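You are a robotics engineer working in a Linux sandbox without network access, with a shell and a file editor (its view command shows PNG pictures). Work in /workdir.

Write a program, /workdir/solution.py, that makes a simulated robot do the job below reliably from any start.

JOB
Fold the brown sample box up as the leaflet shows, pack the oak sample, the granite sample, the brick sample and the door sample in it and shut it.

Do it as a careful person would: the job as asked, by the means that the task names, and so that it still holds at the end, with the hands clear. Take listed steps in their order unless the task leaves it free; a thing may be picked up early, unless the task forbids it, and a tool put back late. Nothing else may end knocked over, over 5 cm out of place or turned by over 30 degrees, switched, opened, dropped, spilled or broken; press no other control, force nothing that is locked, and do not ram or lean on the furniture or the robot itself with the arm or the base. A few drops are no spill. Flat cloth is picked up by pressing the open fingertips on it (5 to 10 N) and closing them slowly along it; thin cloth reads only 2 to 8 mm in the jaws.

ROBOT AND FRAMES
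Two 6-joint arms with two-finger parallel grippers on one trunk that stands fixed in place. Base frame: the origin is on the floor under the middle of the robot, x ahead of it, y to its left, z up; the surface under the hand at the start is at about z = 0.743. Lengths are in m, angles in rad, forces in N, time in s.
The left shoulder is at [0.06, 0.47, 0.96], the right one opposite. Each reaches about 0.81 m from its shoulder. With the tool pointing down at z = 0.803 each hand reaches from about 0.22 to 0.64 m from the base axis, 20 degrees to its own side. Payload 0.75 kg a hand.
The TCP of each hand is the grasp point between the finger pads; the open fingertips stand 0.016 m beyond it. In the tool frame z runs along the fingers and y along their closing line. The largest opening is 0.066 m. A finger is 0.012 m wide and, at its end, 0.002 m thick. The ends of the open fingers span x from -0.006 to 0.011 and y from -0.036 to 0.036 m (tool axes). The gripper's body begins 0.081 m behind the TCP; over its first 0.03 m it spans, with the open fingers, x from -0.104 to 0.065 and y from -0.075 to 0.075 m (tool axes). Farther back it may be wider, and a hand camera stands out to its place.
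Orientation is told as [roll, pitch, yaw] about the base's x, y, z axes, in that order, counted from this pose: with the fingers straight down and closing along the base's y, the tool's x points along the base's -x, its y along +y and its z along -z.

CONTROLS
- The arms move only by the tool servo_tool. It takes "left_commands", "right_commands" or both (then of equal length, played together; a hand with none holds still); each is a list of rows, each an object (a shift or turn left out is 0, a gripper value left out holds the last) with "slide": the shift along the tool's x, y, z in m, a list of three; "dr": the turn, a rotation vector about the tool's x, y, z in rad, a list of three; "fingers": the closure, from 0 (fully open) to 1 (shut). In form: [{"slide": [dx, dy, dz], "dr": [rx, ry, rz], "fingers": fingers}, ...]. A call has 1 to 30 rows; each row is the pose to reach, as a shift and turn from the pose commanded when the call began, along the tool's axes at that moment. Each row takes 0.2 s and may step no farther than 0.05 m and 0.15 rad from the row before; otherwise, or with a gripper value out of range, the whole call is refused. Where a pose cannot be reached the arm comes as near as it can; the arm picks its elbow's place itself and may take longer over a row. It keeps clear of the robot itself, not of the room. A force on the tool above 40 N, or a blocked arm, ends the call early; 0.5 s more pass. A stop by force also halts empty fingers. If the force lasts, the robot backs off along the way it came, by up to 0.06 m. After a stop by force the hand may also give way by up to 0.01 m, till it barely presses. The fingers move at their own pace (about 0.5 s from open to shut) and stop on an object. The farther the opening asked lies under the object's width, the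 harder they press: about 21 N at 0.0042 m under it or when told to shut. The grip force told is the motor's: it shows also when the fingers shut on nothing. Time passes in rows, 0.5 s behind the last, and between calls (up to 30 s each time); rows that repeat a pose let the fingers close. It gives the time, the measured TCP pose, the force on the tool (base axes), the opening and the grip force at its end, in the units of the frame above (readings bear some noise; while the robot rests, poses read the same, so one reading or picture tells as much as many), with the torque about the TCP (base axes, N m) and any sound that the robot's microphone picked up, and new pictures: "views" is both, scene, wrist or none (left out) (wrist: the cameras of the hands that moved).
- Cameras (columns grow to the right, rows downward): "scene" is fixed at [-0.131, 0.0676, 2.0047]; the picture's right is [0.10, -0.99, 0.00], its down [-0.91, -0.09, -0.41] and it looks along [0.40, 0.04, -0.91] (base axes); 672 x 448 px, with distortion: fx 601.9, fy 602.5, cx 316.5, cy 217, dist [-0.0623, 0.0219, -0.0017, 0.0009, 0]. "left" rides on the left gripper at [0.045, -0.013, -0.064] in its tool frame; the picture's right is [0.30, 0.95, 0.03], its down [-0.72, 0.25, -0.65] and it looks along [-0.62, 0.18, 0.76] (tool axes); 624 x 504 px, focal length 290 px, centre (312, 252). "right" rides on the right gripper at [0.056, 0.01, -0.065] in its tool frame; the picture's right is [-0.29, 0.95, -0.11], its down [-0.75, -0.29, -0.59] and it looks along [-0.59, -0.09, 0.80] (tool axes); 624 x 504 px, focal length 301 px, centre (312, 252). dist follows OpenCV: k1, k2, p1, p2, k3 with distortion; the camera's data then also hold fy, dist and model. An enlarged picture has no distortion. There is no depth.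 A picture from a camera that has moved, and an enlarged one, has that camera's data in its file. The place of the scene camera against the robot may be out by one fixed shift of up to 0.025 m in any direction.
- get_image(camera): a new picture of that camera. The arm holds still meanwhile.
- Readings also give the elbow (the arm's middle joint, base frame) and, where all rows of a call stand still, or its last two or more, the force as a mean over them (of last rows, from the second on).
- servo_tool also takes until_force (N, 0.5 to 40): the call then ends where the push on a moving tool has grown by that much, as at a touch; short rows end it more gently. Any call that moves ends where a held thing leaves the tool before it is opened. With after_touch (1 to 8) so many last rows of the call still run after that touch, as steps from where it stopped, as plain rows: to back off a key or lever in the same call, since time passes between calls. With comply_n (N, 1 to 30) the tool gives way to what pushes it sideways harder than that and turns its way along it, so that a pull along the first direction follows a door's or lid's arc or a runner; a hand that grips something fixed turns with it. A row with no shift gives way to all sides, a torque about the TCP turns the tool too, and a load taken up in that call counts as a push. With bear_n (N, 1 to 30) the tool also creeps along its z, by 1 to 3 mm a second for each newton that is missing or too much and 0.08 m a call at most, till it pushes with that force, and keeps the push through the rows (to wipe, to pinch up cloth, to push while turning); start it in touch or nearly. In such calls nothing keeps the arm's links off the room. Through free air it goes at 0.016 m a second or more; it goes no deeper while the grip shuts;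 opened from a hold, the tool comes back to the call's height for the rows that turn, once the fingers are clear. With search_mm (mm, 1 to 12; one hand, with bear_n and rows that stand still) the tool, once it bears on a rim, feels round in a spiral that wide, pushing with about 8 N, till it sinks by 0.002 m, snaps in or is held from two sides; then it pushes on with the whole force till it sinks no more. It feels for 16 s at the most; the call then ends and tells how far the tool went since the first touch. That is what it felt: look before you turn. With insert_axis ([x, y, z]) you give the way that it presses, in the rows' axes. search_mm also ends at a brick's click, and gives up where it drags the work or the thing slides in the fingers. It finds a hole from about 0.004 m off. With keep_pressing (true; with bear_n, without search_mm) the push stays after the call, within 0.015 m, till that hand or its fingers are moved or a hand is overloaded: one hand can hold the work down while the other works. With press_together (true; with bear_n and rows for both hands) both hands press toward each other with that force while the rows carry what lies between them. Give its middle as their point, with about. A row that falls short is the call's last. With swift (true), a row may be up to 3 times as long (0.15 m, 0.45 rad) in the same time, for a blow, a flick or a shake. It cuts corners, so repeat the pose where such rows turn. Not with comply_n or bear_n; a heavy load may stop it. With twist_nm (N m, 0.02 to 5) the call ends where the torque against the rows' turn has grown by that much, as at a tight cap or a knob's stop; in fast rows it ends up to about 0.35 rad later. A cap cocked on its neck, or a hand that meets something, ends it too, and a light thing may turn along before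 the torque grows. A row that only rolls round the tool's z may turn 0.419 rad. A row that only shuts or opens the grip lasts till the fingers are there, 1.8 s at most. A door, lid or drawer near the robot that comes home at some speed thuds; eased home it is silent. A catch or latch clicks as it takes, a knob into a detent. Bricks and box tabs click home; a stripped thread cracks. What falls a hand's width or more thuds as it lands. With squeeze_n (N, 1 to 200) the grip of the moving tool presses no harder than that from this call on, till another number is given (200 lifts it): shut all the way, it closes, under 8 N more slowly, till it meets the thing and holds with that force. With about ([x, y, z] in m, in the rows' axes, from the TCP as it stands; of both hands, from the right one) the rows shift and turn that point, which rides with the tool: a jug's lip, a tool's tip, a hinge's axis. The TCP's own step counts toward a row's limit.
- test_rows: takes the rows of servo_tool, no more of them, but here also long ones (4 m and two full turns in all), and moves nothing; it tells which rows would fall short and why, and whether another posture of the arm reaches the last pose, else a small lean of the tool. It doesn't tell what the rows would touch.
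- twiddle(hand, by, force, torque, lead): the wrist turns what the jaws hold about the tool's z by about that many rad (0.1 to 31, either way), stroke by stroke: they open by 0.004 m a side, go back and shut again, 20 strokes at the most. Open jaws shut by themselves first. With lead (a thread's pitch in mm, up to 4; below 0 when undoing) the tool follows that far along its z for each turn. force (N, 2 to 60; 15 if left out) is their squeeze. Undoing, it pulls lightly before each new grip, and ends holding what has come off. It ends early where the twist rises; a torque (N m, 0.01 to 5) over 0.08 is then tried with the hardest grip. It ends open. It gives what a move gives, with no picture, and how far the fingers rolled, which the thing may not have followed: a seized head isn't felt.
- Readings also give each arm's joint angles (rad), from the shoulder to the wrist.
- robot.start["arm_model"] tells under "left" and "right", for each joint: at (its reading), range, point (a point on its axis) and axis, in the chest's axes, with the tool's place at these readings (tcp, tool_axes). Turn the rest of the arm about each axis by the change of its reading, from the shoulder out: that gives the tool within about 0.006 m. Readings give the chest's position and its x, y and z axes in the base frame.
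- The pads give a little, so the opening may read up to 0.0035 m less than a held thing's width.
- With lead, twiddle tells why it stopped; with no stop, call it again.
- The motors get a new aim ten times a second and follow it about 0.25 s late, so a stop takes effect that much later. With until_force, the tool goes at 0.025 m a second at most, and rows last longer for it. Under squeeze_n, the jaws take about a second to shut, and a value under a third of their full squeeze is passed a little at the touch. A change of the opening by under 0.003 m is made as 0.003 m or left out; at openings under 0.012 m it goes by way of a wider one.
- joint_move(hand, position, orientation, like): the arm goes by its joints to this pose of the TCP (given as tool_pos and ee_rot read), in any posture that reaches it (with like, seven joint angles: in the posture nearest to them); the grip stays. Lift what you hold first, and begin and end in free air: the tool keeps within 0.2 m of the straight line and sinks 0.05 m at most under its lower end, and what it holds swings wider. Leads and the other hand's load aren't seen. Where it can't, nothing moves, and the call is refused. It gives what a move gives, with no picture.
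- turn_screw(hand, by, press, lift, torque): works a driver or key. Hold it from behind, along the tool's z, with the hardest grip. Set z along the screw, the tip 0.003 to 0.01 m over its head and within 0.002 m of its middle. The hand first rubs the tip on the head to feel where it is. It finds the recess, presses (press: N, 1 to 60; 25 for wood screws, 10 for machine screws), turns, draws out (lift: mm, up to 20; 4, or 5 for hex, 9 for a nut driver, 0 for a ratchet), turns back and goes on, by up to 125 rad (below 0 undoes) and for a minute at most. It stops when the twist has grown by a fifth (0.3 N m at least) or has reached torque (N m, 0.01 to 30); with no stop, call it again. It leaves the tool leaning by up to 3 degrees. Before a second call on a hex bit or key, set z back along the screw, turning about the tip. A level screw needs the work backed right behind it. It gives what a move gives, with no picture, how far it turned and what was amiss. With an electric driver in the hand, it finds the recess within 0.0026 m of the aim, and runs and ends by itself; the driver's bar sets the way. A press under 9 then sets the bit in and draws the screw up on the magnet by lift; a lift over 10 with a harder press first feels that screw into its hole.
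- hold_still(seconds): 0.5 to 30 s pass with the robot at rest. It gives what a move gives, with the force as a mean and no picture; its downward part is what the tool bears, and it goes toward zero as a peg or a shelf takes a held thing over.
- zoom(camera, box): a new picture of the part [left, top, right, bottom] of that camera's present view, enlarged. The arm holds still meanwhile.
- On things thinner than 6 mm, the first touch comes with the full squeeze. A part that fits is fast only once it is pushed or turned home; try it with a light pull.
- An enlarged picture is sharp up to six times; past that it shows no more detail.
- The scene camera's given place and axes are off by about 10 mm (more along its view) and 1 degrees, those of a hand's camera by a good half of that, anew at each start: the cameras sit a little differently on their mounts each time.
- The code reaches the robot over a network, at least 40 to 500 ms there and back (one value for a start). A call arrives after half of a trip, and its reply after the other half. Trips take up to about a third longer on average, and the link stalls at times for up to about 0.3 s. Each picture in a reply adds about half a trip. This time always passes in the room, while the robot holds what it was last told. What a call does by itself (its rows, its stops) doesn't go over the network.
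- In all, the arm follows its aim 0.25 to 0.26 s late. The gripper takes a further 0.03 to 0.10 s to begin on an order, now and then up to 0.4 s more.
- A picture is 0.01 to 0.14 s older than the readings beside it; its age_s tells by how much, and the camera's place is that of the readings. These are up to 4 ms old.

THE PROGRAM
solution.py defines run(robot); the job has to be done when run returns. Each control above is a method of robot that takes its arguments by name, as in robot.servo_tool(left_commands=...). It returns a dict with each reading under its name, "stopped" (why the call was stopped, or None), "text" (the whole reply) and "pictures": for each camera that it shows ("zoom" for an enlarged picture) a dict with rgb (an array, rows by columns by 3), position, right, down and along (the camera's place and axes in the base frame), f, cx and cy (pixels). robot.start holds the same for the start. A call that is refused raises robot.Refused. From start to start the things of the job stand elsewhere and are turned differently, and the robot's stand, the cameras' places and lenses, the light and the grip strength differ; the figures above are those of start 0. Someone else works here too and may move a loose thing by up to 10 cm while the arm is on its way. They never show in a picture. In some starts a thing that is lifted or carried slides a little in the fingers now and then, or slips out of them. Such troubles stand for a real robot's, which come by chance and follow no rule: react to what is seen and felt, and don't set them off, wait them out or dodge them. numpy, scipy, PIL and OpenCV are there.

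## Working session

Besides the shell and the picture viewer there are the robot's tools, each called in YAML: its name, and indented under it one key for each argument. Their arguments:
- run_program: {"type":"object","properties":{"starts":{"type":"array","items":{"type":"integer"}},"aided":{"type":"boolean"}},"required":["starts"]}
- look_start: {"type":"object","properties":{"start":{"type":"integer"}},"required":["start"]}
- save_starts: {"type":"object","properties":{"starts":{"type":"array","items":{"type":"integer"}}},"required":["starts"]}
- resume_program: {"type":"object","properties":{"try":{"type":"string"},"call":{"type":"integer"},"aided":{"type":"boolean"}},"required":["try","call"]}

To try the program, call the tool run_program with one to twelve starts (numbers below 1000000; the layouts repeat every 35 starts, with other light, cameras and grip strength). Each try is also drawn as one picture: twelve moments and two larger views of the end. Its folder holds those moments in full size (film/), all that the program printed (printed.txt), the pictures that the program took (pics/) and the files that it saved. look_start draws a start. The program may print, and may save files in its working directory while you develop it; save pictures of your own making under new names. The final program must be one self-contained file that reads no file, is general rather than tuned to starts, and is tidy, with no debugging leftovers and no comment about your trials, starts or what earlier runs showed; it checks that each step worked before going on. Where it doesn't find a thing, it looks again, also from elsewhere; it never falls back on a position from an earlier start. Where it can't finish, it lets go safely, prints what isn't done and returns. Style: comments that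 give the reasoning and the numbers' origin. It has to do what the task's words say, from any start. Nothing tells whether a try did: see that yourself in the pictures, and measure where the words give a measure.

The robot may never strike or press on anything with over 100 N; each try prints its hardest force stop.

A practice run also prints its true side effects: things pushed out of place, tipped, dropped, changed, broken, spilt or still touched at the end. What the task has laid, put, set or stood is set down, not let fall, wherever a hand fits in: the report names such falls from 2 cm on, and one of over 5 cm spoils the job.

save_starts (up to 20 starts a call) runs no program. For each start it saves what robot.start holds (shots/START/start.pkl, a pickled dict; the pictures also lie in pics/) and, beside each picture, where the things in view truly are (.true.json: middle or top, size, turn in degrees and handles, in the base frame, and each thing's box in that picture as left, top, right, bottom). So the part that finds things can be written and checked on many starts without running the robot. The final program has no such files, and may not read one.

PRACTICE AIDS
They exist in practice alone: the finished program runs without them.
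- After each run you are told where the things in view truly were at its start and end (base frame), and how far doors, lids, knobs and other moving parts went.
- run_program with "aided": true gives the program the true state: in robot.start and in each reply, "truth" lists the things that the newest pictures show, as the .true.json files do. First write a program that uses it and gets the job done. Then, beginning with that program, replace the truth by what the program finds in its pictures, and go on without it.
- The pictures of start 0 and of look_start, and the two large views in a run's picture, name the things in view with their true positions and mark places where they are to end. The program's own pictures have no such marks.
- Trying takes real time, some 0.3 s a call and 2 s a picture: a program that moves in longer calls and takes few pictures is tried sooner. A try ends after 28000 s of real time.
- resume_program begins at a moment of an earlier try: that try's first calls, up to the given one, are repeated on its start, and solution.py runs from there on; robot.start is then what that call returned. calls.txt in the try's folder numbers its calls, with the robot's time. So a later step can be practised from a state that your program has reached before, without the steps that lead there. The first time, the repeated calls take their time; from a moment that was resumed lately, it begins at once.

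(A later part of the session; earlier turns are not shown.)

```bash
cd /workdir && cat src/p7_bench.py
```

```text
# ------------------------------------------------------------------------------------- looking and getting ready

TABLE_ABOUT = 743.0
# Standpoints for calibration: the point of the blank to look at, the camera's offset from it and the hand's roll.
# They begin high, while the arm's error is unknown, and spread over the tilts and rolls that folding needs.
LEFT_STANDPOINTS = [((0, 60), (-90, 0, 330), 0), ((0, 0), (20, -60, 290), -40), ((0, 200), (-40, 90, 280), 40),
                    ((0, 260), (-20, -110, 200), 85), ((-70, 230), (70, 0, 190), 10), ((90, 200), (-140, 0, 170), -10),
                    ((100, 0), (20, 0, 190), 0), ((-100, 0), (-50, -30, 200), 25), ((0, -130), (0, 110, 200), -70),
                    ((0, -120), (-30, -110, 200), -110), ((60, -60), (-130, 0, 210), -170), ((0, 180), (0, 20, 230), -150)]
RIGHT_STANDPOINTS = [((0, -110), (-50, -140, 330), 70), ((0, -130), (-120, -200, 260), 30),
                     ((0, -130), (60, -200, 260), 110), ((0, -140), (0, -60, 240), 150),
                     ((0, -140), (-40, -100, 220), 0), ((0, -140), (0, -260, 220), 80)]
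ON_BOTTOM = hand_pose((0, 20, CARD))


class Bench:
    """The robot at the table: what it knows of the things there, and how it looks and gets ready for a step."""

    def __init__(self, robot):
        self.robot = robot
        self.left, self.right = Arm(robot, "left"), Arm(robot, "right")
        self.box = self.room = None
        self.focus, self.outcomes = np.zeros(3), [{}]

    @property
    def front_locked(self):
        return self.left.clicks > 0

    def travel(self, arm, T, width=None, holding=False):
        tops = [self.box.folded(outcome).corners()[:, 2].max() for outcome in self.outcomes]
        top = max(tops) if arm is self.left else self.box.z + 56
        arm.travel(T, max(top + 35, self.box.z + 70), width, holding)

    def park(self, arm):
        T = hand_pose([280, 440 if arm is self.left else -330, 970])
        if norm((arm.aim() - T)[:3, 3]) > 20:
            self.travel(arm, T, WIDEST)

    def picture(self, arm):
        return hand_view(arm, self.robot.get_image(camera=arm.side)["pictures"][arm.side])

    def scene(self, *earlier):
        """A view of the scene camera.  The arms are black, so with earlier pictures they can be taken out."""
        picture = self.robot.get_image(camera="scene")["pictures"]["scene"]
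        view = View(picture, camera_pose(picture))
        for other in earlier:
            view.rgb = np.where((other.rgb.sum(-1) > 1.15 * view.rgb.sum(-1))[..., None], other.rgb, view.rgb)
        view.hide_platform()
        return view

    def view_from(self, arm, target, offset, roll=0.0):
        """Look at the target just past the fingertips, from as near to target + offset as there is room for."""
        sight, options = unit(22 * X - arm.mount[:3, 3] * (1, 0.5, 1)), []
        for change in grid(range(-120, 121, 30), range(-240, 121, 30), (0, 40, 80), (-30, 0, 30)):
            eye = target + offset + change[:3]
            R = (hand_pose(eye, target - eye, np.r_[polar(1, 90 + roll + change[3]), 0])[:3, :3]
                 @ hand_pose(eye, sight)[:3, :3].T)
            options.append((norm(change), pose(R, eye - R @ arm.mount[:3, 3])))
        change, poses = map(np.array, zip(*options))
        leeway = self.room.leeway(arm, poses[:, None])
        if leeway.max() < 15:
            raise Setback("there is no room to look from")
        self.travel(arm, poses[np.where(leeway < 15, np.inf, change).argmin()], WIDEST)
        return self.picture(arm)

    def find_blank(self):
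        """Find the flat blank with the scene camera, anywhere within the left arm's reach."""
        views = [self.scene()]
        for arm, y in ((self.right, -330), (self.left, 440), (self.left, 200), (self.left, 650)):
            arm.travel(hand_pose([280, y, 1000]), 1000, WIDEST)
            if arm is self.right:
                continue
            views.append(self.scene(*views))
            blank = Box(np.r_[380, 260, 0, np.zeros(len(CREASES))], TABLE_ABOUT)
            views[-1].seek_card(views[-1].colours_round(blank)[0])
            blank = search(views[-1:], search(views[-1:], blank, 240, 60, 14, 4), 20, 6, 5, 1.5)
            fit = refine(views[-1:], blank, np.r_[20, 20, 5, blank.values[3:]], (8, 0.012))
            if fit.points > 120:
                return blank, views[-1]
        raise Setback("the flat box was not found")

    def sight_blank(self, arm, standpoints, sightings):
        """Calibrate an arm on the flat blank, from standpoints given as (point of the blank, offset, roll)."""
        for point, offset, roll in standpoints:
            try:
                view = self.view_from(arm, moved(self.box.pose, (*point, 0)), offset, roll)
                sighting = sighting_of(self.box, arm, view)
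            except Setback:
                continue
            if sighting:
                sightings.append(sighting)
                self.box = calibrate(list(dict.fromkeys((self.left, arm))), sightings, [], self.box)
        if sum(sighting.arm is arm for sighting in sightings) < 4:
            raise Setback(f"the {arm.side} hand's camera does not make out the flat box")

    def touch_blank(self, point):
        """The left arm's joint readings with its shut fingers resting on the blank, near this point of it."""
        arm, points = self.left, grid(range(-70, 71, 20), range(-60, 261, 20), [CARD])
        poses = np.array([hand_pose(at) for at in moved(self.box.pose, points)])
        tight = np.maximum(20 - self.room.leeway(arm, poses[:, None]), 0)
        T = poses[(norm(points[:, :2] - point, axis=1) + 20 * tight).argmin()]
        self.travel(arm, raised(T, 40), 0)
        arm.move(raised(T, 10), pace=12)
        for depth in range(0, 13, 3):
            arm.move(raised(T, -depth), press=3, pace=5)
            if arm.reading("ft_force")[2] > 6:  # Friction alone reads as up to 4 N.
                return posture(arm.side, arm.read())
        raise Setback("the box was not felt where it was seen")

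    def survey(self):
        """Find the blank, calibrate both arms and the scene camera on it, and find the leaflet."""
        self.box, scene = self.find_blank()
        self.room, sightings = Room(self.box), []
        self.left.error, self.right.error = np.zeros((2, len(Arm.ERROR_SIZE)))
        self.sight_blank(self.left, LEFT_STANDPOINTS, sightings)
        scene = self.scene(scene)
        self.park(self.left)
        self.sight_blank(self.right, RIGHT_STANDPOINTS, sightings)
        self.park(self.right)
        scene.seek_card(scene.colours_round(self.box)[0])
        seen = search([scene], search([scene], self.box, 80, 6, 8, 2), 10, 3, 4, 1)
        fit = refine([scene], seen, np.r_[20, 20, 5, seen.values[3:]], (8, 0.012))
        scene.eye = self.box.pose @ inv(fit.thing.pose) @ fit.eyes[0]
        for sighting in sightings:
            sighting.view.eye = sighting.arm.camera(sighting.q)
        views = [sighting.view for sighting in sightings] + [scene]
        colours = [view.colours_round(self.box) for view in views]
        for arm in (self.left, self.right):
            arm.card_colour, arm.table_colour = np.median([c for c, s in zip(colours, sightings) if s.arm is arm], 0)
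        self.room = Room(self.box)
        leaflet, agreement = find_leaflet(views, colours, self.box)
        if agreement > 0.5:
            self.room.leaflet = leaflet
            self.room.bears(leaflet.corners())
        touches = [self.touch_blank(point) for point in ((60, -40), (0, 40), (40, 220))]
        self.box = calibrate([self.left, self.right], sightings, touches, self.box)
        self.room.z = self.box.z

    def expect(self, *outcomes):
        """Note at which angles a move may leave some creases, the likeliest first.  The next look decides."""
        self.outcomes = [*outcomes, {name: self.box[name] for name in outcomes[0]}]
        self.box = self.box.folded(outcomes[0])

    def look(self):
        """Measure the box from two sides of the point in focus.  It may have been moved by 10 cm; if it is not
        made out within that, it is looked for farther afield, from higher up."""
        target, views = moved(self.box.pose, self.focus), []
        for offsets, reach, swing, enough in ((((-100, -60, 260), (40, 70, 260)), 130, 30, 0.78),
                                              (((-60, 100, 400), (-60, -100, 400)), 260, 90, 0.66)):
            for offset in sorted(offsets, key=lambda offset: norm(target + offset - self.left.aim()[:3, 3])):
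                views.append(self.view_from(self.left, target, offset, self.box.values[2]))
                views[-1].seek_card(self.left.card_colour)
            fits = []
            for outcome in self.outcomes:
                if all(fit.share < 0.88 for fit in fits):  # The right shape has some 0.85 to 0.99 of its outline.
                    fits.append(measure(views, self.box.folded(outcome), list(outcome), reach, swing))
            fit = max(fits, key=lambda fit: fit.points * fit.share ** 3)
            if fit.points > 60 and fit.share > enough:
                self.box, self.outcomes = fit.thing, [{}]
                return views
        raise Setback("the box does not look as it should")

    def hover(self, way):
        """Go to the first point of a step, and make sure that the box is still where it was."""
        self.travel(self.left, way.pose, WIDEST)
        view, before = self.picture(self.left), self.box.values[:3].copy()
        view.seek_card(self.left.card_colour)
        if in_place(view, self.box) < 0.5:
            self.look()
            if norm((self.box.values[:3] - before) * (1, 1, 3)) > 5:
                raise Setback("the box has been moved")
            self.travel(self.left, way.pose)
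        self.left.squeeze = 200
        self.left.fingers(way.width)

    def let_creep(self):
        self.left.reply = self.robot.hold_still(seconds=CREEP_TIME)

    def pinch(self, thinnest=0.8, thickest=5.0):
        """Shut the fingers on the card.  A crease that is too stiff for them softens while it is held."""
        self.left.squeeze = 200
        self.left.fingers(0)
        before = thickest + 15
        while thickest < self.left.opening() < before - 0.3:
            before = self.left.opening()
            self.let_creep()
        if not thinnest < self.left.opening() < thickest:
            raise Setback("the fingers have not got hold of the card")

    def handles(self):
        """Hand poses, in the box's frame, that hold it by a standing wall."""
        walls = [(side, 0) for side in ("near side", "far side") if self.box[side] > 70]
        return [inv(self.box.pose) @ across(self.box.crease(wall), Style(0, flip), (middle, 33), 89)
                for (wall, middle), flip in product([("front wall", -3.5)] if self.front_locked else walls, (1, -1))]

    def slide_to(self, place):
        """Slide the box over the table: by a wall, or else under the fingertips, which cannot turn it."""
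        arm, ends = self.left, lying([self.box.values[:3], place], self.box.z)
        if self.handles():
            start, goal = ends @ max(self.handles(), key=lambda hold: self.room.leeway(arm, ends @ hold))
            self.hover(Way(start @ shift(-40 * Z), 46))
            arm.move(start, pace=10)
            self.pinch(thickest=12)
            arm.follow([Way(goal)] * 2, pace=14)
        else:
            # The card creeps behind the fingertips by about an eighth of the way.
            start, goal = ends @ ON_BOTTOM
            self.hover(Way(raised(start, 40), WIDEST))
            arm.move(start, press=6, pace=6)
            arm.move(shift((goal - start)[:3, 3] / 8) @ goal, press=12, pace=10)
        self.box.values[:3] = place
        arm.let_go(max(arm.opening(), 36), 45)

    def rests(self):
        """Poses, in the box's frame, in which the right hand can rest on its front end, leaning away from it.  On
        the standing front wall that is at a corner, where the tuck does not come down."""
        (x, y, z), leans = ((90, -74, 59), (45, 60)) if self.front_locked else ((55, -182, CARD + 2), (30, 43))
        return np.array([hand_pose((side * x, y, z), (*polar(sin(lean), toward), -cos(lean)),
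                                   (*polar(flip, toward + 90), 0))
                         for side, lean, toward, flip in product((-1, 1), leans, (70, 90, 110), (1, -1))])

    def best_rest(self, rests, poses):
        """The rest that leaves the most leeway while the left hand goes through the poses, and that leeway.  The
        right hand comes and goes at the first and the last of them.  The robot keeps its arms 15 mm apart."""
        def gaps(right, left):
            distances = cdist(balls(self.right, right).reshape(-1, 3), balls(self.left, left).reshape(-1, 3))
            return distances.reshape(len(right), -1).min(1) - 2 * BALL - 15

        leeway = self.room.leeway(self.right, np.stack([raised(rests, 15) @ shift(-90 * Z), rests], 1))
        rests, leeway = (values[leeway >= min(leeway.max(), -7)] for values in (rests, leeway))
        leeway = np.minimum.reduce([leeway, gaps(rests, poses), gaps(raised(rests, 15) @ shift(-60 * Z), poses[[0, -1]])])
        return rests[leeway.argmax()], leeway.max()

    def steady(self, ways):
        arm, (rest, _) = self.right, self.best_rest(self.box.pose @ self.rests(), np.array([way.pose for way in ways]))
        self.travel(arm, raised(rest, 15) @ shift(-90 * Z), 8 if self.front_locked else 20)
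        arm.move(raised(rest, 15))
        arm.settle(2)
        arm.move(rest, press=4, pace=5)
        arm.bear([Way(rest, None, 10)] * 3, 9, 14, per_call=1)

    def stop_steadying(self):
        above = raised(self.right.aim(), 8)
        self.right.follow([Way(above), Way(above @ shift(-90 * Z))], pace=12)
        self.park(self.right)

    def approach(self, plan, leans=(0,), steadied=False, left_of=-np.inf):
        """Put the box where there is room for the ways plan(box, style), go to the first and return the style."""
        def other_leeway(box, poses):
            leeways = [moved(box, PANELS["bottom"].pieces[0])[:, 1].min() - left_of]
            if not np.allclose(box, self.box.pose):
                leeways.append(self.room.leeway(self.left, (box @ np.array(handles or [ON_BOTTOM]))[:, None]).max() + 5)
            if steadied:
                leeways.append(self.best_rest(box @ rests, poses)[1])
            return min(leeways)

        handles, rests = self.handles(), self.rests()
        for slides_left in (3, 2, 1, 0):
            place, style, leeway = self.room.choose(self.left, self.box, plan, leans, bool(handles), other_leeway)
            if leeway < -7:
                break
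            if norm((place - self.box.values[:3]) * (1, 1, 3)) <= max(0, leeway - 4 * slides_left) / 2:
                self.hover(plan(self.box, style)[0])
                if steadied:
                    self.steady(plan(self.box, style))
                return style
            if slides_left:
                self.slide_to(place)
                self.look()
        raise Setback("there is no room for this step")
```

```bash
cd /workdir && cat src/p8_folding.py
```

```text
# ----------------------------------------------------------------------------------------------------- folding

LEANS = (0, -8, 8, -16, 16, -24, 24)


def joined(stages, count=None):
    """A plan made of a fold's stages, or of the first so many."""
    return lambda box, style: sum(stages(box, style)[:count], [])


class Folder(Bench):
    """The ways of folding.  The box weighs next to nothing, so in each the table takes the counter force."""

    def lean_share(self, style):
        """Which fingertip bears the hand: 1 for the outer one alone, -1 for the inner one."""
        axes, force = self.left.at()[:3, :3], self.left.reading("ft_force")
        torque = 1e3 * self.left.reading("torque") - np.cross(TIP_BEYOND_TCP * axes[:, 2], force)
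        return torque @ np.cross(style.flip * axes[:, 1], Z) / max(force[2], 12) / (self.left.opening() / 2)

    def pry_up(self, name):
        """Start a flap that lies flat.  One fingertip stands behind its crease, the other on the table at its
        edge; they squeeze, and as the hand leans over the crease, friction takes the edge along."""
        arm, width, press = self.left, PANELS[name].width, 22
        wide = min(WIDEST, width + 14)
        tilt = -np.degrees(CARD / wide) - 1

        def way(box, style, tilt, opening, grip=None, press=press):
            foot = (width + 4.5 - wide - max(tilt, 0) / 15, CARD / 2)
            return Way(across(box.crease(name), style, foot, 90 + tilt, -opening / 2), grip, press)

        def plan(box, style):
            ways = [way(box, style, t, wide) for t in (tilt, 15, 30, 45)]
            return [Way(raised(ways[0].pose, 25), wide)] + ways

        style = self.approach(plan, LEANS[:5])
        at = partial(way, self.box, style)
        arm.squeeze = 15
        arm.move(raised(at(tilt, wide).pose, 10), pace=6)
        arm.settle()
        arm.bear([at(tilt, wide, press=3)], -99, 10, pace=4)
        # The outer fingertip lands first.  Lean back till the inner one bears most: then both are down.  It must
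        # bear 25 N, or its friction (0.6) cannot hold the squeeze.
        for _ in range(10):
            arm.bear([at(tilt, wide)], 26, 28, pace=4, planted=True)
            share = self.lean_share(style)
            if share > -0.35:
                tilt += 0.8 + 0.6 * min(share, 1)
            elif arm.reading("ft_force")[2] > 23:
                break
        arm.bear([at(tilt, wide - d, width - 3) for d in (1, 3, 4.5, 4.5, 4.5)], 26, 28, per_call=5, planted=True)
        held = arm.opening()
        self.expect({name: 18})
        for tilt in np.r_[tilt + np.arange(1.5, 12, 2), np.linspace(tilt + 15, 44, 7)]:
            arm.bear([at(tilt, held)], *((25, 27) if tilt < 15 else (21, 23)), planted=True)
            if arm.opening() < width - 2:  # A fingertip has slipped.
                break
        if arm.reading("grasp_force") > 4:
            self.let_creep()
        # The flap is eased back before it is let go, or it would kick the box away.
        arm.follow(sweep(lambda tilt, press: at(tilt, held, None, press), [(tilt, press - 3), (tilt / 2, 6)], 6),
                   planted=True)
        arm.follow([Way(raised(arm.aim(), 3), WIDEST)] * 3 + [Way(raised(arm.aim(), 30))], pace=8)

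    def bend(self, name, top):
        """Pull a started flap upright between the closing fingers, and bend it over to the angle top."""
        arm, width = self.left, PANELS[name].width

        def stages(box, style):
            crease, start = box.crease(name), min(box[name], 90)
            depth = min(16, width * sin(start) - 3)
            radius = width - depth

            def wedge(angle, spare):
                # The outer finger lies against the flap's edge, the inner one's tip on its face.  Friction keeps
                # the edge from sliding, so the hand has to rise with it.
                opening = CARD + depth / np.tan(np.radians(angle))
                tip = polar(width, angle, CARD / 2) - (0, depth)
                return Way(across(crease, style, tip, 90, min(opening, WIDEST - spare) / 2), spare and opening + spare)

            def over(angle, direction, opening, grip, press):
                return Way(across(crease, style, polar(radius, angle, CARD / 2), direction, opening / 2), grip, press)

            # Leaning past 147 degrees, the hand would touch the table.  To go farther it opens and stands up
            # again, and its upper fingertip alone presses the flap down.
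            spare, rest = 12 if start < 60 else 28, KEEPS * top + 4
            firm = (top, top, CARD, 0, 4) if top <= 147 else (141, 141, CARD, 0, 4)
            onward = [[firm, (rest, rest, CARD, 0, 0)]] if top <= 147 else [
                [firm, (145, 120, 20, 20, 7), (150, 100, 26, 26, 8), (top, 92, 26, 26, 8)],
                [(top, 92, 26, 26, 8), (140, 100, 26, 26, 5), (120, 110, 20, 20, 2), (rest, rest, 20, 20, 0)]]
            return ([Way(raised(wedge(start, spare).pose, 25), wedge(start, spare).width)],
                    sweep(wedge, [(start, spare)] + [(start, 0)] * 2, 3) + sweep(wedge, [(start, 0), (90, 0)], 20),
                    sweep(over, [(90, 90, CARD, 0, 0), firm]), *(sweep(over, keys) for keys in onward))

        style = self.approach(joined(stages), LEANS)
        _, upright, *onward, back = stages(self.box, style)
        arm.settle()
        self.expect({name: KEEPS * top})
        arm.follow(upright, pace=6)
        self.pinch(thickest=8)
        for ways in onward:
            arm.follow(ways)
            self.let_creep()
        arm.follow(back)
        arm.let_go(34, 35)

    def turn_ear(self, name, top):
        """Take an ear from above and turn it in.  The right hand rests on the box, which would turn along."""
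        def stages(box, style):
            crease, start = box.crease(name), box[name]
            up = np.sign(crease[2, 1])

            def way(angle, above=0, grip=0):
                return Way(crease @ turn(Y, -angle) @ hand_pose((33, up * (11 + above), 0), -up * Y, style.flip * Z),
                           grip, 2 * (grip == 0))

            return ([way(start, 30, 28), way(start, 0, 28)],
                    sweep(way, [[start], [top]], 28), sweep(way, [[top], [KEEPS * top + 3]], 10))

        arm, style = self.left, self.approach(joined(stages), steadied=True)
        down, round_, back = stages(self.box, style)
        arm.follow(down, pace=8)
        arm.settle(2)
        self.pinch()
        self.expect({name: KEEPS * top})
        arm.follow(round_)
        self.let_creep()
        arm.follow(back)
        arm.let_go(30, 35)
        self.stop_steadying()

    def tip_forward(self):
        """Crease the front wall by tipping the box over on it.  The grip on the near side is only a pivot: the
        hand drags it forward over the crease and presses down beyond it."""
        def stages(box, style):
            crease, side, corners = box.crease("front wall"), box.crease("near side"), box.corners()
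            along = (inv(crease) @ side)[1, 3]

            def way(tilt, direction, drag, press, lift=0):
                motion = crease @ shift((drag, 0, lift)) @ turn(Y, tilt)
                back = crease[:3, :3] @ (cos(direction), 0, sin(direction))
                return Way(hand_pose(moved(motion, (-16, along, 41)) - 13 * back, -back, style.flip * crease[:3, 1]),
                           0, press, moved(motion @ inv(crease), corners))

            ways = sweep(way, [(0, 108, 0, 0), (20, 73, 15, 3), (45, 53, 30, 16), (70, 46, 35, 16), (92, 46, 35, 8)])
            hold = turn(side[:3, 1], 90 - box["near side"], side[:3, 3]) @ ways[0].pose
            # The grip creeps up the side by as much as 8 mm, so the hand ends that much higher.
            return ([Way(hold @ shift(-45 * Z), 28), Way(hold)], ways,
                    sweep(way, [(92, 46, 35, 8, 0), (50, 88, 35, 0, 0), (0, 138, 35, 0, 8)]))

        arm, style = self.left, self.approach(joined(stages))
        down, over, back = stages(self.box, style)
        arm.follow(down, pace=8)
        arm.settle()
        self.pinch()
        self.box.values[:2] = moved(self.box.pose, -35 * Y)[:2]
        self.expect({"front wall": KEEPS * 90})
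        arm.bear(over, -99, 26, per_call=8)
        self.let_creep()
        arm.bear(back, -99, 26, per_call=8)
        arm.fingers(28)
        arm.rise(60, pace=12)

    def roll_front(self):
        """Stand the front wall against the ears, roll the inner wall over them and click its tabs home."""
        def stages(box, style):
            crease, wall = box.crease("front wall"), box["front wall"]
            inner = wall + box["wall top"] + box["inner wall"]

            def way(finger, wall, inner, reach, direction, opening, drag=-4, press=0):
                # One fingertip (1: the outer, -1: the inner) lies on the inner wall, this reach from its crease.
                tip = polar(55, wall) + polar(7, min(inner, 168)) + polar(reach, inner, CARD / 2) - (drag, 0)
                return Way(across(crease, style, tip, direction, finger * opening / 2),
                           opening * (opening > CARD), press)

            def pinching(height, direction, opening, grip, press):
                return Way(across(crease, style, (0, height), direction, opening / 2), grip, press)

            upright, curled = max(inner, 100), (92, 162, 12, 162, CARD, -10, 8)
            return ([way(1, wall, inner, reach, inner, CARD, 0)._replace(width=30) for reach in (70, 12)],
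                    # Curl it over in the grip, till it slopes so little that a fingertip does not slide on it.
                    sweep(partial(way, 1), [(wall, inner, 12, inner, CARD, 0, 0),
                                            (92, upright, 12, upright, CARD, -20, 1), curled], 10),
                    # The outer finger presses it level while the inner one slips out from under it.  It presses
                    # close to the two creases, so that the first bends too: else the tabs would stay too high.
                    sweep(partial(way, 1, 92), [curled[1:6], (178, 11, 152, 32, -4), (184, 11, 115, 60, -4),
                                                (184, 11, 62, 60, -4), (184, 11, 62, 18, -4), (184, 11, 88, 18, -4)]),
                    # The inner finger takes over, the outer one steps down behind the wall, and both close.
                    sweep(partial(way, -1, 92), [(182, 29, 90, 18), (186, 29, 118, 18), (186, 29, 110, 66),
                                                 (188, 29, 72, 66)]),
                    sweep(partial(way, -1, 92), [(188, 29, 72, 66, -4, 5), (192, 29, 75, 42, -2, 5),
                                                 (215, 31, 88, 37, 0, 6), (230, 35, 90, 32, 0, 6)])
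                    + sweep(pinching, [(31, 90, 32, 32, 5), (18, 96, 27, 27, 2)], 6),
                    sweep(pinching, [(18, 96, 27, 27, 2), (15, 98, 20, 0, 2), (15, 90, 10, 0, 4)], 6),
                    # Leaning in and pressing, the inner fingertip drags the tabs down into their slots.
                    sweep(pinching, [(15, 90, 10, 0, 4), (13, 98, 10, 0, 6), (5, 98, 10, 0, 6), (5, 99, 10, 0, 6),
                                     (13, 90, 10, 0, 2)], 4),
                    sweep(pinching, [(13, 90, 18, 18, 0)] * 2 + [(19, 90, 18, 18, 0)] + [(19, 90, 10, 0, 0)] * 2, 3))

        arm, style = self.left, self.approach(joined(stages), LEANS)
        reach, curl, level, change, lower, close, seat, new_grip = stages(self.box, style)
        arm.follow(reach, pace=8)
        arm.settle()
        self.pinch()
        self.expect(*({"front wall": a, "wall top": b, "inner wall": c}
                      for a, b, c in ((90, 80, 100), (45, 25, 35), (48, 40, 5), (52, 45, 55))))
        arm.follow(curl)
        arm.keep_height(level, 10)
        arm.keep_height(change, 9)
        arm.bear(lower, -99, 28, per_call=6)
        self.let_creep()
        arm.bear(close, -99, 28, per_call=6)
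        self.pinch(5, 14)
        for way in seat + (new_grip + seat) * 3:
            if arm.clicks < 2:
                arm.bear([way], -99, 24)
        arm.let_go(44, 70)

    def swing_tray(self, *angles):
        """Take the tray by its front wall and swing it about the back wall's crease to each of these angles."""
        def stages(box, style):
            def way(angle, press):
                tilted = box.folded({"bottom": angle})
                return Way(across(tilted.crease("front wall"), style, (-3.5, 25), 90), 0, press, tilted.corners())

            keys = [(angle, 3 * (angle > 60)) for angle in (box["bottom"], *angles)]
            hold = way(*keys[0]).pose
            return [Way(hold @ shift(-50 * Z), 50), Way(hold)], *(sweep(way, ends, 12) for ends in zip(keys, keys[1:]))

        arm, style = self.left, self.approach(joined(stages), LEANS)
        down, *creasing, last = stages(self.box, style)
        arm.follow(down, pace=8)
        self.pinch(6, 12)
        self.expect({"bottom": angles[-1], "back wall": 0 if angles[-1] else 35})
        for ways in creasing:
            arm.follow(ways)
            self.let_creep()
        arm.follow(last)
        arm.let_go(44, 60)

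    def close_lid(self):
        """Swing the lid over with the fingers astride the tuck's fold, squeeze the tuck under so that it passes
        inside the front wall, and press the lid home.  The right hand keeps the box from sliding meanwhile."""
        def stages(box, style):
            crease, wall = box.crease("back wall"), box["back wall"] - 3

            def way(wall, lid, direction, opening, depth, press):
                # The outer fingertip lies on the lid at this depth behind the fold, aside from the right hand.
                tip = polar(55.1, wall) + polar(153.5, lid, CARD / 2) - polar(depth, max(direction, lid))
                return Way(across(crease, style, tip, direction, opening / 2, -48 * style.flip), opening, press,
                           box.folded({"back wall": wall, "lid": lid - wall}).corners())

            def squeezed(lid, tuck):
                return 88, lid, lid + tuck / 2 - 88, 66 * cos(tuck / 2), 31, 0

            lid = wall + box["lid"]
            first = (wall, lid, np.interp(lid, (32, 70, 96, 120, 150), (75, 105, 125, 125, 86)), 66, 20, 0)
            keys = [(70, 70, 105, 66, 20, 0), (94, 94, 125, 66, 20, 1), (94, 120, 125, 66, 20, 2),
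                    (91, 138, 110, 66, 16, 0), (91, 150, 86, 66, 16, 1), (89, 150, 91, 59, 31, 1),
                    squeezed(152, 85), squeezed(154, 110), squeezed(166, 110)]
            ways = sweep(way, [first] + [key for key in keys if key[1] > min(lid, 149)], 10)
            return ([Way(ways[0].pose @ shift(-75 * Z), WIDEST), ways[0]], ways,
                    sweep(way, [keys[-1], (88, 168, 115, 46, 31, 2)]),
                    sweep(way, [(88, 168, 115, 46, 31, 2), (88, 174, 100, 55, 31, 5), (90, 181, 100, 60, 31, 12)]))

        arm, style = self.left, self.approach(joined(stages, 3), LEANS, steadied=True)
        reach, swing, ease, home = stages(self.box, style)
        arm.follow(reach, pace=10)
        self.expect(*({"back wall": a, "lid": b, "tuck": c}
                      for a, b, c in ((89, 92, 88), (85, 80, 88), (65, 60, 68), (50, 50, 66), (42, 25, 64))))
        arm.bear(swing, -99, 22, per_call=10)
        if (arm.at() - arm.aim())[2, 3] > 6:  # Its edge should now be 10 mm below the top of the wall.
            raise Setback("the tuck has landed on the front wall")
        arm.follow(ease)
        self.stop_steadying()
        arm.bear(home, -99, 22, per_call=6)
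        self.let_creep()
        arm.rise(60, pace=8)
```

```bash
cd /workdir && cat src/p9_job.py; cat dev/harness.py; cat sb lg
```

```text
# ----------------------------------------------------------------------------------------------------- packing

SAMPLES = 4
# Holds on a sample, in its frame: across its width, upright or leaning along it to reach farther, and tilted by as
# much as its thickness allows.  The pads' middle lies 3 mm along the hand's x.
HOLDS = np.array([shift((4 * sin(lean), 0, 7 + abs(tilt) / 3)) @ turn(X, tilt)
                  @ hand_pose((0, 0, 0), (sin(lean), 0, -cos(lean)), flip * Y) @ shift(-3 * X)
                  for tilt, lean, flip in product((0, -10, 10), (0, -20, 20, -35, 35, -45, 45), (1, -1))])
UPRIGHT = HOLDS[:2]


def slant(poses):
    return np.degrees(np.arccos(-poses[..., 2, 2]))


def with_run_up(poses):
    """Each pose, after the one from which the hand sees what it is about to take."""
    return np.stack([raised(poses, 15) @ shift(-60 * Z), poses], -3)


def slot(number, length, width):
    """A sample's pose in the tray: two by two, 14 mm apart for a finger and 7 mm end to end, which keeps them
    from the side walls, where the lid's wings come down."""
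    x, y = ((1, 1), (-1, 1), (1, -1), (-1, -1))[number]
    return shift(((length / 2 + 3.5) * x, 1.5 + (width / 2 + 7) * y, CARD))


class Packer(Bench):
    """Finding the samples, bringing them within the left hand's reach and laying them in the tray."""

    def __init__(self, robot):
        super().__init__(robot)
        self.packed, self.carried = [], None

    def samples_in(self, views, xs, ys):
        """The samples that the views show on the table, within the grid xs by ys."""
        found = []
        for at, _ in sample_spots(views, self.box.z, xs, ys):
            fit = fit_sample(views, at, self.box.z)
            if is_sample(fit) and all(norm(fit.thing.values[:2] - other.values[:2]) > 35 for other in found):
                found.append(fit.thing)
        return found

    def for_samples(self, arm, view):
        for thing in (self.box, self.room.leaflet):
            for solid in thing.solids():
                view.hide(moved(thing.pose, (solid[:, None] + grid((-4, 4), (-4, 4), [0])).reshape(-1, 3)))
        view.seek_samples(arm.table_colour, self.box.z)
        return view

    def find_samples(self):
        """Look over the table, from more and more places, till all samples that are not yet packed are found."""
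        views = []
        for arm, standpoints in (
                (self.right, [((420, -160), 20), ((460, 0), 110), ((340, -40), -30)]),
                (self.right, [((580, -150), 60), ((280, -240), 80), ((450, -300), -20)]),
                (self.left, [((330, 130), -30), ((520, 150), -90), ((400, 350), 30)])):
            self.park(self.left if arm is self.right else self.right)
            for at, roll in standpoints:
                offset = 340 * Z - 70 * np.r_[unit(at - SHOULDER[arm.side][:2]), 0]
                views.append(self.for_samples(arm, self.view_from(arm, np.r_[at, self.box.z], offset, roll)))
            self.room.samples = self.samples_in(views, range(180, 760, 8), range(-380, 420, 8))
            if len(self.room.samples) >= SAMPLES - len(self.packed):
                break
        self.park(arm)
        del self.room.samples[SAMPLES - len(self.packed):]
        for sample in self.room.samples:
            self.room.bears(sample.corners())

    def free_round(self, points):
        """How far points on the table are from the box, from all else and from the table's known edge."""
        corners = moved(inv(self.box.pose), self.box.corners())[:, :2]
        local = moved(inv(self.box.pose), points)[..., :2]
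        from_box = np.maximum(corners.min(0) - local, local - corners.max(0)).max(-1)
        return np.minimum.reduce([from_box, self.room.gap(points), self.room.footing(points) + 10])

    def reach_for(self, arm, sample, hold):
        """Go close to a hold on a sample, measure the sample from there and return it as it lies now."""
        self.park(self.left if arm is self.right else self.right)
        self.travel(arm, with_run_up(sample.pose @ hold)[0], WIDEST)
        views = [self.for_samples(arm, self.picture(arm))]
        fit = refine(views, search(views, sample, 15, 12, 3, 3), (5, 5, 5, 1.5, 1.5, 1), (0.3, 0.001), (16, 8, 5))
        if not is_sample(fit):
            raise Setback("a sample is no longer where it was")
        return fit.thing

    def take(self, arm, sample, hold):
        sample = self.reach_for(arm, sample, hold)
        grasp, width = sample.pose @ hold, sample.values[4]
        arm.move(grasp @ shift(-30 * Z), pace=12)
        arm.settle(2)
        arm.move(grasp, pace=7)
        arm.squeeze = 200
        arm.fingers(0)
        if abs(arm.opening() + 1.5 - width) > 7:
            raise Setback("the fingers have not got hold of a sample")
        self.carried = (arm, grasp)

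    def carry(self, arm, T):
        """Carry the held sample over the tray's walls, and lower it till it bears."""
        behind_lid = moved(inv(self.box.pose), self.carried[1][:3, 3])[1] > 60
        arm.travel(raised(T, 65), self.box.z + (200 if behind_lid else 76), holding=True)
        arm.settle(holding=True)
        arm.move(raised(T, 12), pace=10, holding=True)
        arm.follow([Way(T, None, 3)] * 2, pace=4, holding=True)

    def release(self, arm):
        self.carried = None
        arm.let_go(min(arm.opening() + 10, WIDEST), 60)

    def fetch(self, arm, sample, hold):
        """Lay a sample where the left hand can take it upright."""
        places = grid(range(250, 521, 20), range(-100, 301, 20), range(0, 360, 30))
        poses = lying(places, sample.z)
        leeway = np.minimum.reduce([self.room.leeway(arm, with_run_up(poses @ hold)),
                                    self.room.leeway(self.left, with_run_up(poses[:, None] @ UPRIGHT)).max(1) - 5,
                                    self.free_round(poses[:, :3, 3]) - 50])
        if leeway.max() < 0:
            raise Setback("there is no room to hand a sample over")
        turning = abs(posture(arm.side, poses @ hold) - posture(arm.side, sample.pose @ hold)).sum(1)
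        place = places[(np.minimum(3 * leeway, 60) - 4 * turning).argmax()]
        self.take(arm, sample, hold)
        self.carry(arm, lying(place, sample.z) @ hold)
        self.release(arm)
        return sample.changed(np.r_[place, sample.values[3:]])

    def draw_near(self, sample):
        """Draw a sample that cannot be gripped 45 mm toward the table's middle: with the fingertips hooked behind
        it or, failing room for that, pressed on it, where they slip by about half the way."""
        options, at = [], sample.pose[:3, 3]
        for arm, lean, flip, aside, hooked in product((self.left, self.right), (-20, 0, 20, 35, 45), (1, -1),
                                                      (-60, -30, 0, 30, 60), (True, False)):
            outward = unit((at - SHOULDER[arm.side]) * (1, 1, 0))
            way = np.r_[polar(1, heading((380, 0, 0) - at) + aside), 0]
            behind = abs(way @ sample.pose[:3, :2]) @ sample.values[3:5] / 2 + 16 + max(lean, 0) / 4 if hooked else 8
            start = hand_pose(at - behind * way + (9 if hooked else sample.values[5]) * Z,
                              outward * sin(lean) - Z * cos(lean), flip * np.cross(Z, outward))
            end = shift((45 + 15 * hooked) * way) @ start
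            leeway = min(self.room.leeway(arm, np.r_[with_run_up(start), [end]]), self.free_round(at + 45 * way) - 40)
            worth = min(3 * leeway, 15) + 12 * hooked - abs(aside) / 10 - abs(lean) / 20
            options.append((worth, leeway, arm, inv(sample.pose) @ [start, end], 0 if hooked else 14))
        _, leeway, arm, touches, press = max(options, key=lambda option: option[0])
        if leeway < -6:
            raise Setback("a sample lies out of reach")
        start, end = self.reach_for(arm, sample, touches[0]).pose @ touches
        arm.follow([Way(raised(start, 25), 16)] * 3 + [Way(start)] + [Way(start, None, press)] * 2, pace=8)
        arm.move(end, press=press, pace=8)
        arm.rise(40, pace=8)

    def lay_in_tray(self, sample, hold):
        arm = self.left
        self.take(arm, sample, hold)
        place = self.box.pose @ slot(len(self.packed), sample.values[3], arm.opening() + 1.5)
        self.carry(arm, place @ UPRIGHT[self.room.leeway(arm, with_run_up(place @ UPRIGHT)).argmax()])
        if (arm.at() - arm.aim())[2, 3] > 8:
            raise Setback("a sample does not go down into the tray")
        self.release(arm)
        self.packed.append(Sample(np.r_[place[:2, 3], self.box.values[2], sample.values[3:]], place[2, 3]))

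    def handle(self, sample):
        """Take a sample one stage on: into the tray if the left hand can take it upright, else nearer."""
        for arm, holds in ((self.left, UPRIGHT), (self.right, HOLDS), (self.left, HOLDS)):
            leeway = self.room.leeway(arm, with_run_up(sample.pose @ holds))
            if leeway.max() > -4:
                hold = holds[(np.minimum(2 * leeway, 20) - slant(holds) / 6 - 50 * abs(holds[:, 2, 1])).argmax()]
                if holds is UPRIGHT:
                    self.lay_in_tray(sample, hold)
                else:
                    self.room.samples.append(self.fetch(arm, sample, hold))
                return
        self.draw_near(sample)


class Job(Folder, Packer):
    """The steps of the job.  Each looks at what it has done, and may be begun anew after a setback."""

    def fold_flap(self, name, enough, aim, farthest):
        self.focus, top = PANELS[name].crease[:3, 3] * (0.75, 0.85, 1) - 28 * X, aim / KEEPS
        for _ in range(8):
            if self.box[name] >= enough:
                return
            if self.box[name] < 12:
                self.pry_up(name)
            else:
                self.bend(name, top)
                top = min(top + 4, farthest)
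            self.look()
        raise Setback(f"the {name} does not stay folded")

    def fold_ear(self, name, enough, aim):
        self.focus, top = PANELS[name].crease[:3, 3] * (0.5, 0.9, 0) + 25 * Z, aim / KEEPS
        for _ in range(4):
            if self.box[name] >= enough:
                return
            self.turn_ear(name, top)
            top += 5
            self.look()
        raise Setback(f"the {name} does not stay folded")

    def raise_front(self):
        self.focus = (0, -80, 30)
        if self.box["front wall"] < 30:
            self.tip_forward()
            self.look()
        if self.box["front wall"] < 30:
            raise Setback("the front wall has not come up")

    def lock_front(self):
        self.focus = (0, -80, 30)
        if not self.front_locked:
            self.roll_front()
            self.look()
        if not self.front_locked:
            raise Setback("the inner wall's tabs have not clicked home")

    def crease_back(self):
        self.focus = (0, 80, 40)
        if self.box["bottom"] < 20:
            self.swing_tray(94, 38)
            self.look()
        if self.box["bottom"] < 20:
            raise Setback("the back wall has not been creased")

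    def set_tray_down(self):
        self.focus = (0, 80, 40)
        if self.box["bottom"] > 10:
            self.swing_tray(0)
            self.look()
        if self.box["back wall"] < 15:
            raise Setback("the tray does not stand on the table")

    def place_tray(self):
        def over_slots(box, style):
            grasps = [box.pose @ slot(number, 75, 50) @ UPRIGHT[int(style.flip < 0)] for number in range(SAMPLES)]
            return [Way(raised(T, height), WIDEST) for T in grasps for height in (100, 0)]

        self.focus = 20 * Z
        self.approach(over_slots, left_of=110)

    def pack(self, count):
        """Go on till this many samples are in the tray, always with the one nearest to the left arm."""
        for _ in range(10):
            if len(self.packed) + len(self.room.samples) < SAMPLES:
                self.find_samples()
            if len(self.packed) >= count:
                self.look()
                return
            if not self.room.samples:
                raise Setback("a sample was not found")
            self.room.samples.sort(key=lambda sample: norm(sample.values[:2] - SHOULDER["left"][:2]))
            self.handle(self.room.samples.pop(0))
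        raise Setback("a sample could not be brought to the tray")

    def lid_gap(self):
        """By how many degrees the lid stands open.  That shows only from low down, beyond the far side wall."""
        view = self.view_from(self.left, moved(self.box.pose, (0, -30, 55)), self.box.pose[:3, :3] @ (-190, 0, 160),
                              self.box.values[2])
        view.seek_card(self.left.card_colour)
        gaps = np.arange(40)
        agreement = [match([view], self.box.folded({"lid": 180 - gap - self.box["back wall"]}),
                           self.box.values[None, :3], 3) for gap in gaps]
        return gaps[np.argmax(agreement - 3 * gaps)]

    def shut(self):
        self.focus = 40 * Z
        if self.box["lid"] < 70 or self.lid_gap() > 3:
            self.close_lid()
            self.look()
            if self.box["lid"] < 70 or self.lid_gap() > 3:
                raise Setback("the lid does not stay shut")

    def let_go(self):
        """Free both hands.  A sample that is still held is laid back where it was taken."""
        carried, self.carried = self.carried, None
        if carried and carried[0].opening() > 12:
            with suppress(Setback):
                self.carry(*carried)
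        for arm, back in ((self.right, 90), (self.left, 40)):
            if arm.aim()[2, 3] < TABLE_ABOUT + 200:
                with suppress(Setback):
                    arm.let_go(min(arm.opening() + 30, WIDEST), back)

    def withdraw(self):
        self.park(self.right)
        self.park(self.left)

    def attempt(self, step):
        """Do a step.  After a setback, let go, look how things stand and begin it anew.  A fit to a picture that
        shows nothing of use ends in a ValueError, which counts as a setback too."""
        for tries in range(6):
            try:
                if tries:
                    self.let_go()
                if tries and step != self.survey:
                    self.park(self.right)
                    self.look()
                return step()
            except (Setback, ValueError, self.robot.Refused) as setback:
                reason = setback
        raise GiveUp(reason)

    def steps(self):
        """The steps in the leaflet's order.  The angles are those at which a crease is folded enough for the next
        step, at which it is meant to rest and, for flaps, to which it can be bent at most."""
        sides = ("far", "near")
        yield "find the box", self.survey
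        yield "find the samples", self.find_samples
        for name in (f"{side} side" for side in sides):
            yield f"fold the {name}", partial(self.fold_flap, name, 84.5, 88, 152)
        for name in (f"{side} front ear" for side in sides):
            yield f"fold the {name}", partial(self.fold_ear, name, 77, 85)
        yield "raise the front wall", self.raise_front
        yield "lock the inner wall", self.lock_front
        for name in (f"{side} back ear" for side in sides):
            yield f"fold the {name}", partial(self.fold_ear, name, 81, 89)
        yield "fold the back wall", self.crease_back
        for name in (f"{side} wing" for side in sides):
            yield f"fold the {name}", partial(self.fold_flap, name, 90, 95, 174)
        yield "fold the tuck", partial(self.fold_flap, "tuck", 58, 65, 115)
        yield "set the tray down", self.set_tray_down
        yield "put the tray within reach", self.place_tray
        for count in range(1, SAMPLES + 1):
            yield f"pack sample {count} of {SAMPLES}", partial(self.pack, count)
        yield "shut the lid", self.shut
        yield "take the hands away", self.withdraw


def run(robot):
    job = Job(robot)
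    to_do = dict(job.steps())
    try:
        for name, step in job.steps():
            job.attempt(step)
            del to_do[name]
        print("The box is folded, packed and shut.")
    except GiveUp as reason:
        with suppress(robot.Refused):
            job.let_go()
        print(f"Gave up, because {reason}.  Not done: {', '.join(to_do)}.")
"""Development wrapper: logs calls, truth and states; resumes from saved states."""
import sys, pickle, glob, time, traceback, functools, copy
import numpy as np
np.set_printoptions(precision=1,suppress=True,linewidth=220)
P=None
def _proxy(): return P
SHORT={'bottom':'b','front wall':'fw','wall top':'wt','inner wall':'iw','back wall':'bw','lid':'l','tuck':'lf','far side':'rs','near side':'ls','far front ear':'rfe','near front ear':'lfe','far back ear':'rbe','near back ear':'lbe','far wing':'rlw','near wing':'llw'}
class Proxy:
    def __init__(s,robot): s.r=robot; s.start=robot.start; s.n=0; s.log=[]; s.truth={}; s.ang={}; s.last=robot.start; s.fmax=0; s.txt=open('log.txt','w'); s.states=[]; s.meas=[]; s.depth=0
    def __reduce__(s): return _proxy,()
    def say(s,*a): a=[{k:round(v) for k,v in x.items() if abs(v)>1} if isinstance(x,dict) else x for x in a]; print(s.n,'%.0fs'%s.last['t'],' '*s.depth,*a,file=s.txt,flush=True)
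    def __getattr__(s,name):
        if name.startswith('__'): raise AttributeError(name)
        f=getattr(s.r,name)
        if name=='Refused': return f
        def call(**kw):
            try: r=f(**kw)
            except s.r.Refused as e: s.say('REFUSED',name,str(e)[:200]); raise
            s.n+=1
            if 'left_tool_pos' in r: s.last=r; s.fmax=max(s.fmax,np.linalg.norm(r['left_ft_force']))
            e={k:v for k,v in r.items() if k!='pictures'}; e['call']=name; e['n']=s.n; e['pictures']={c:{k:v for k,v in p.items() if k!='rgb'} for c,p in r.get('pictures',{}).items()}
            for c,p in r.get('pictures',{}).items(): p['id']=(s.n,c)
            if hasattr(s,'job'): e['at']=s.job.left.aim(); e['st']={h:(a.command.copy(),a.q.copy(),a.drift.copy(),kw.get(h+'_commands',[None])[-1],len(kw.get(h+'_commands',[]))) for h in ('left','right') for a in [getattr(s.job,h)]}
            s.log.append(e)
            for o in r.get('truth') or []:
                s.truth[o['name']]=o
                if 'now' in o: s.ang[''.join(w[0] for w in o['name'].split()[3:])]=o['now']
            if r.get('stopped'): s.say('STOP',r['stopped'][:110])
            for l in r['text'].split('\n'):
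                if 'heard' in l or 'reach' in l: s.say('!',l[:170])
            return r
        return call
def fmt(a):
    if isinstance(a,(float,np.floating)): return '%.1f'%a
    if isinstance(a,np.ndarray) and a.shape==(4,4): return str(a[:3,3].round())
    if hasattr(a,'values') and not callable(a.values): return str(a.values[:3].round())
    if callable(a): return ''
    if isinstance(a,(tuple,list)): return ' '.join(map(fmt,a))
    return str(a)[:40]
def state(job):
    b=job.box; T=P.truth.get('brown sample box'); L=P.__dict__.setdefault('shown',{}); o=[]
    for n,k in SHORT.items():
        v=(b[n],P.ang.get(k,np.nan))
        if max(abs(np.nan_to_num(np.subtract(v,L.get(n,(0,0))))))>2: L[n]=np.nan_to_num(v); o.append('%s=%.0f/%.0f'%(k,*v))
    return ' '.join(['%.0f %.0f %.1f'%tuple(b.values[:3])]+(['(d%.0f,%.0f,%.0f t%s)'%(*(b.values[:3]-[T['centre'][0]*1e3,T['centre'][1]*1e3,T['yaw']]),T.get('tilt'))] if T else [])+o).replace('/nan','')
def nearest(s):
    o=[(np.linalg.norm(np.array(o['centre'][:2])*1e3-s.values[:2]),n,o) for n,o in P.truth.items() if n.endswith('sample') and 'goal' not in n]
    if not o: return ''
    d,n,o=min(o,key=lambda x:x[0]); return '%s d%s %.0f size%s'%(n[:5],(s.values[:2]-np.array(o['centre'][:2])*1e3).round(),(s.values[2]-o['yaw']+90)%180-90,np.array(o.get('size',0))*1e3) if d<40 else '-'
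def instrument(M):
    def traced(cls,name,after=None,before=True):
        f=getattr(cls,name,None)
        if f is None: return
        @functools.wraps(f)
        def g(*a,**k):
            if before: P.say(name,fmt([getattr(x,'side',x) for x in a[1:]])); P.depth+=1
            try: r=f(*a,**k)
            except M.Setback as e:
                if not hasattr(e,'told'): e.told=1; P.say('SETBACK in',name,str(e)[:100])
                raise
            finally: P.depth-=before
            if after: after(r,*a)
            return r
        setattr(cls,name,g)
    def looked(r,job,*a): P.say('look',state(job),'n%d %.2f F%.0f'%(P.fit.points,P.fit.share,P.fmax)); P.fmax=0; keep()
    def measured(r,views,box,*a): P.fit=r if P.__dict__.get('fitn')!=P.n or r.points*r.share**3>P.fit.points*P.fit.share**3 else P.fit; P.fitn=P.n; P.meas.append(dict(n=P.n,views=[(v.lens,v.eye,np.packbits(v.clear>0)) for v in views],box=(box.values.copy(),box.z),args=a,out=r.thing.values.copy(),ang=dict(P.ang),truth=dict(P.truth)))
    for n in [n for c in M.Job.__mro__[:-1] for n,f in vars(c).items() if callable(f) and n[0]!='_' and n not in ('steps','pinch','steady','stop_steadying','withdraw','lid_gap','expect','rests','best_rest','free_round','release','reach_for','handle','let_creep','lean_share','work','park','travel','picture','scene','view_from','look','hover','handles','make_room','approach','for_samples','samples_in','sight_blank','touch_blank','find_blank','attempt')]: traced(M.Job,n)
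    traced(M.Job,'look',looked,False); traced(M,'measure',measured,False)
    traced(M,'in_place',lambda r,*a:r<.8 and P.say('in_place %.2f'%r),False)
    traced(M,'fit_sample',lambda r,*a:P.say('sample',r.thing.values,r.points,'%.2f'%r.share,M.is_sample(r),nearest(r.thing)),False)
    traced(M.Job,'lid_gap',lambda r,*a:P.say('lid_gap',r),False)
    traced(M.Arm,'bear',lambda r,*a:None,False)
    traced(M.Room,'choose',lambda r,*a:P.say('choose',r[0].round(),*r[1],'lee %.0f'%r[2]),False)
    traced(M,'sighting_of',lambda r,*a:r or P.say('no sighting'),False)
    traced(M,'find_leaflet',lambda r,*a:P.say('leaflet',fmt(r)),False)
def keep():
    j=copy.copy(P.job)
    for k in ('sightings','scene_view'): j.__dict__.pop(k,None)
    P.states.append((P.n,P.last['t'],np.array(P.last['left_tool_pos']),P.step,pickle.dumps(j),dict(P.ang)))
def main(M,until=99,extra=None,step=None):
    instrument(M)
    def run(robot):
        global P; P=Proxy(robot); P.step=0; t0=time.time()
        if robot.start['t']<.5: P.job=M.Job(P)
        else:
            for f in sorted(glob.glob('/workdir/runs/*/states.pkl'))[::-1]:
                m=[s for s in pickle.load(open(f,'rb')) if abs(robot.start['t']-s[1])<1.5 and abs(s[2]-robot.start['left_tool_pos']).max()<.002]
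                if m: P.n,_,_,P.step,j,P.ang=m[-1]; P.job=pickle.loads(j); break
        for k,v in vars(M.Job(P)).items() if 'left' in robot.start.get('pictures',{}) and 'right' in robot.start['pictures'] else dict(outcomes=[{}],packed=[],carried=None).items(): P.job.__dict__.setdefault(k,v)
        for a in (P.job.left,P.job.right): a.__dict__.setdefault('clicks',2*P.job.__dict__.get('front_locked',0))
        if step is not None: P.step=step
        try:
            for P.step,(_,f) in list(enumerate(P.job.steps()))[P.step:until]:
                if P.n: keep()
                P.job.attempt(f) if hasattr(P.job,'attempt') else f()
            P.step=max(P.step,min(until,len(list(P.job.steps())))); keep()
            if extra: extra(P.job,P)
            P.say('DONE',state(P.job))
        except Exception: P.say('FAILED',[(f.name,f.lineno) for f in traceback.extract_tb(sys.exc_info()[2]) if f.name!='g'][-5:],repr(sys.exc_info()[1])[:300])
        finally:
            P.say('real %.0fs cpu %.0fs'%(time.time()-t0,time.process_time()))
            for n in ('log','states','meas'): pickle.dump(getattr(P,n),open(n+'.pkl','wb'))
    return run
#!/bin/sh
# sb RUN: setbacks of every start of a run
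for d in /workdir/runs/$1_*; do printf "== %s: " "${d##*_}"; grep -E "SETBACK|FAILED|DONE|REFUSED|lid_gap" $d/log.txt | sed -E 's/ +/ /g; s/ [0-9]+s / /; s/stopped in row [0-9]+ //; s/the force on the tool passed its limit at/force/; s/ \(the readings.*//; s/SETBACK in //; s/\[\(.run.*\)\]//; s/\(left hand\): //' | cut -c1-60 | tr '\n' ';'; echo; done
#!/usr/bin/env python3
"""lg RUN [from call] [drop pattern]: compact log"""
import sys,glob,re
r=sys.argv[1]; a=int(sys.argv[2]) if len(sys.argv)>2 else 0; drop=sys.argv[3] if len(sys.argv)>3 else 'sample |choose|fold_|leaflet|survey|steady|let_go|raise_front|lock_front|no sighting'
for d in sorted(glob.glob('/workdir/runs/'+r) or glob.glob('/workdir/runs/'+r+'_*')):
    o=[]
    for l in open(d+'/log.txt'):
        w=l.split()
        if not w[0].isdigit() or int(w[0])<a or re.search(drop,l) and not re.search('SETBACK|FAILED',l): continue
        t=' '.join(w[2:]); t=re.sub(r'STOP stopped in row \d+ \(\w+ hand\): the held thing.*','left!',t); t=re.sub(r'stopped in row \d+ \((\w+) hand\): the force on the tool passed its limit at (\d+).*',r'force \1 \2',t)
        t=re.sub(r' \(d[-\d,]+ t0\)| n\d+','',t); t=re.sub(r'(\d)\.\d\b',r'\1',t).replace('. ',' ').replace('.]',']')
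        o.append(('\n' if o and o[-1].startswith('@') else '')+('@'+w[0]+' ' if re.match('look|SETB|FAIL|DONE',t) else '')+t.replace('look ','',1 if t.startswith('look') else 0))
    print('==',d.split('/')[-1]); print('; '.join(o).replace('; \n','\n'))
```

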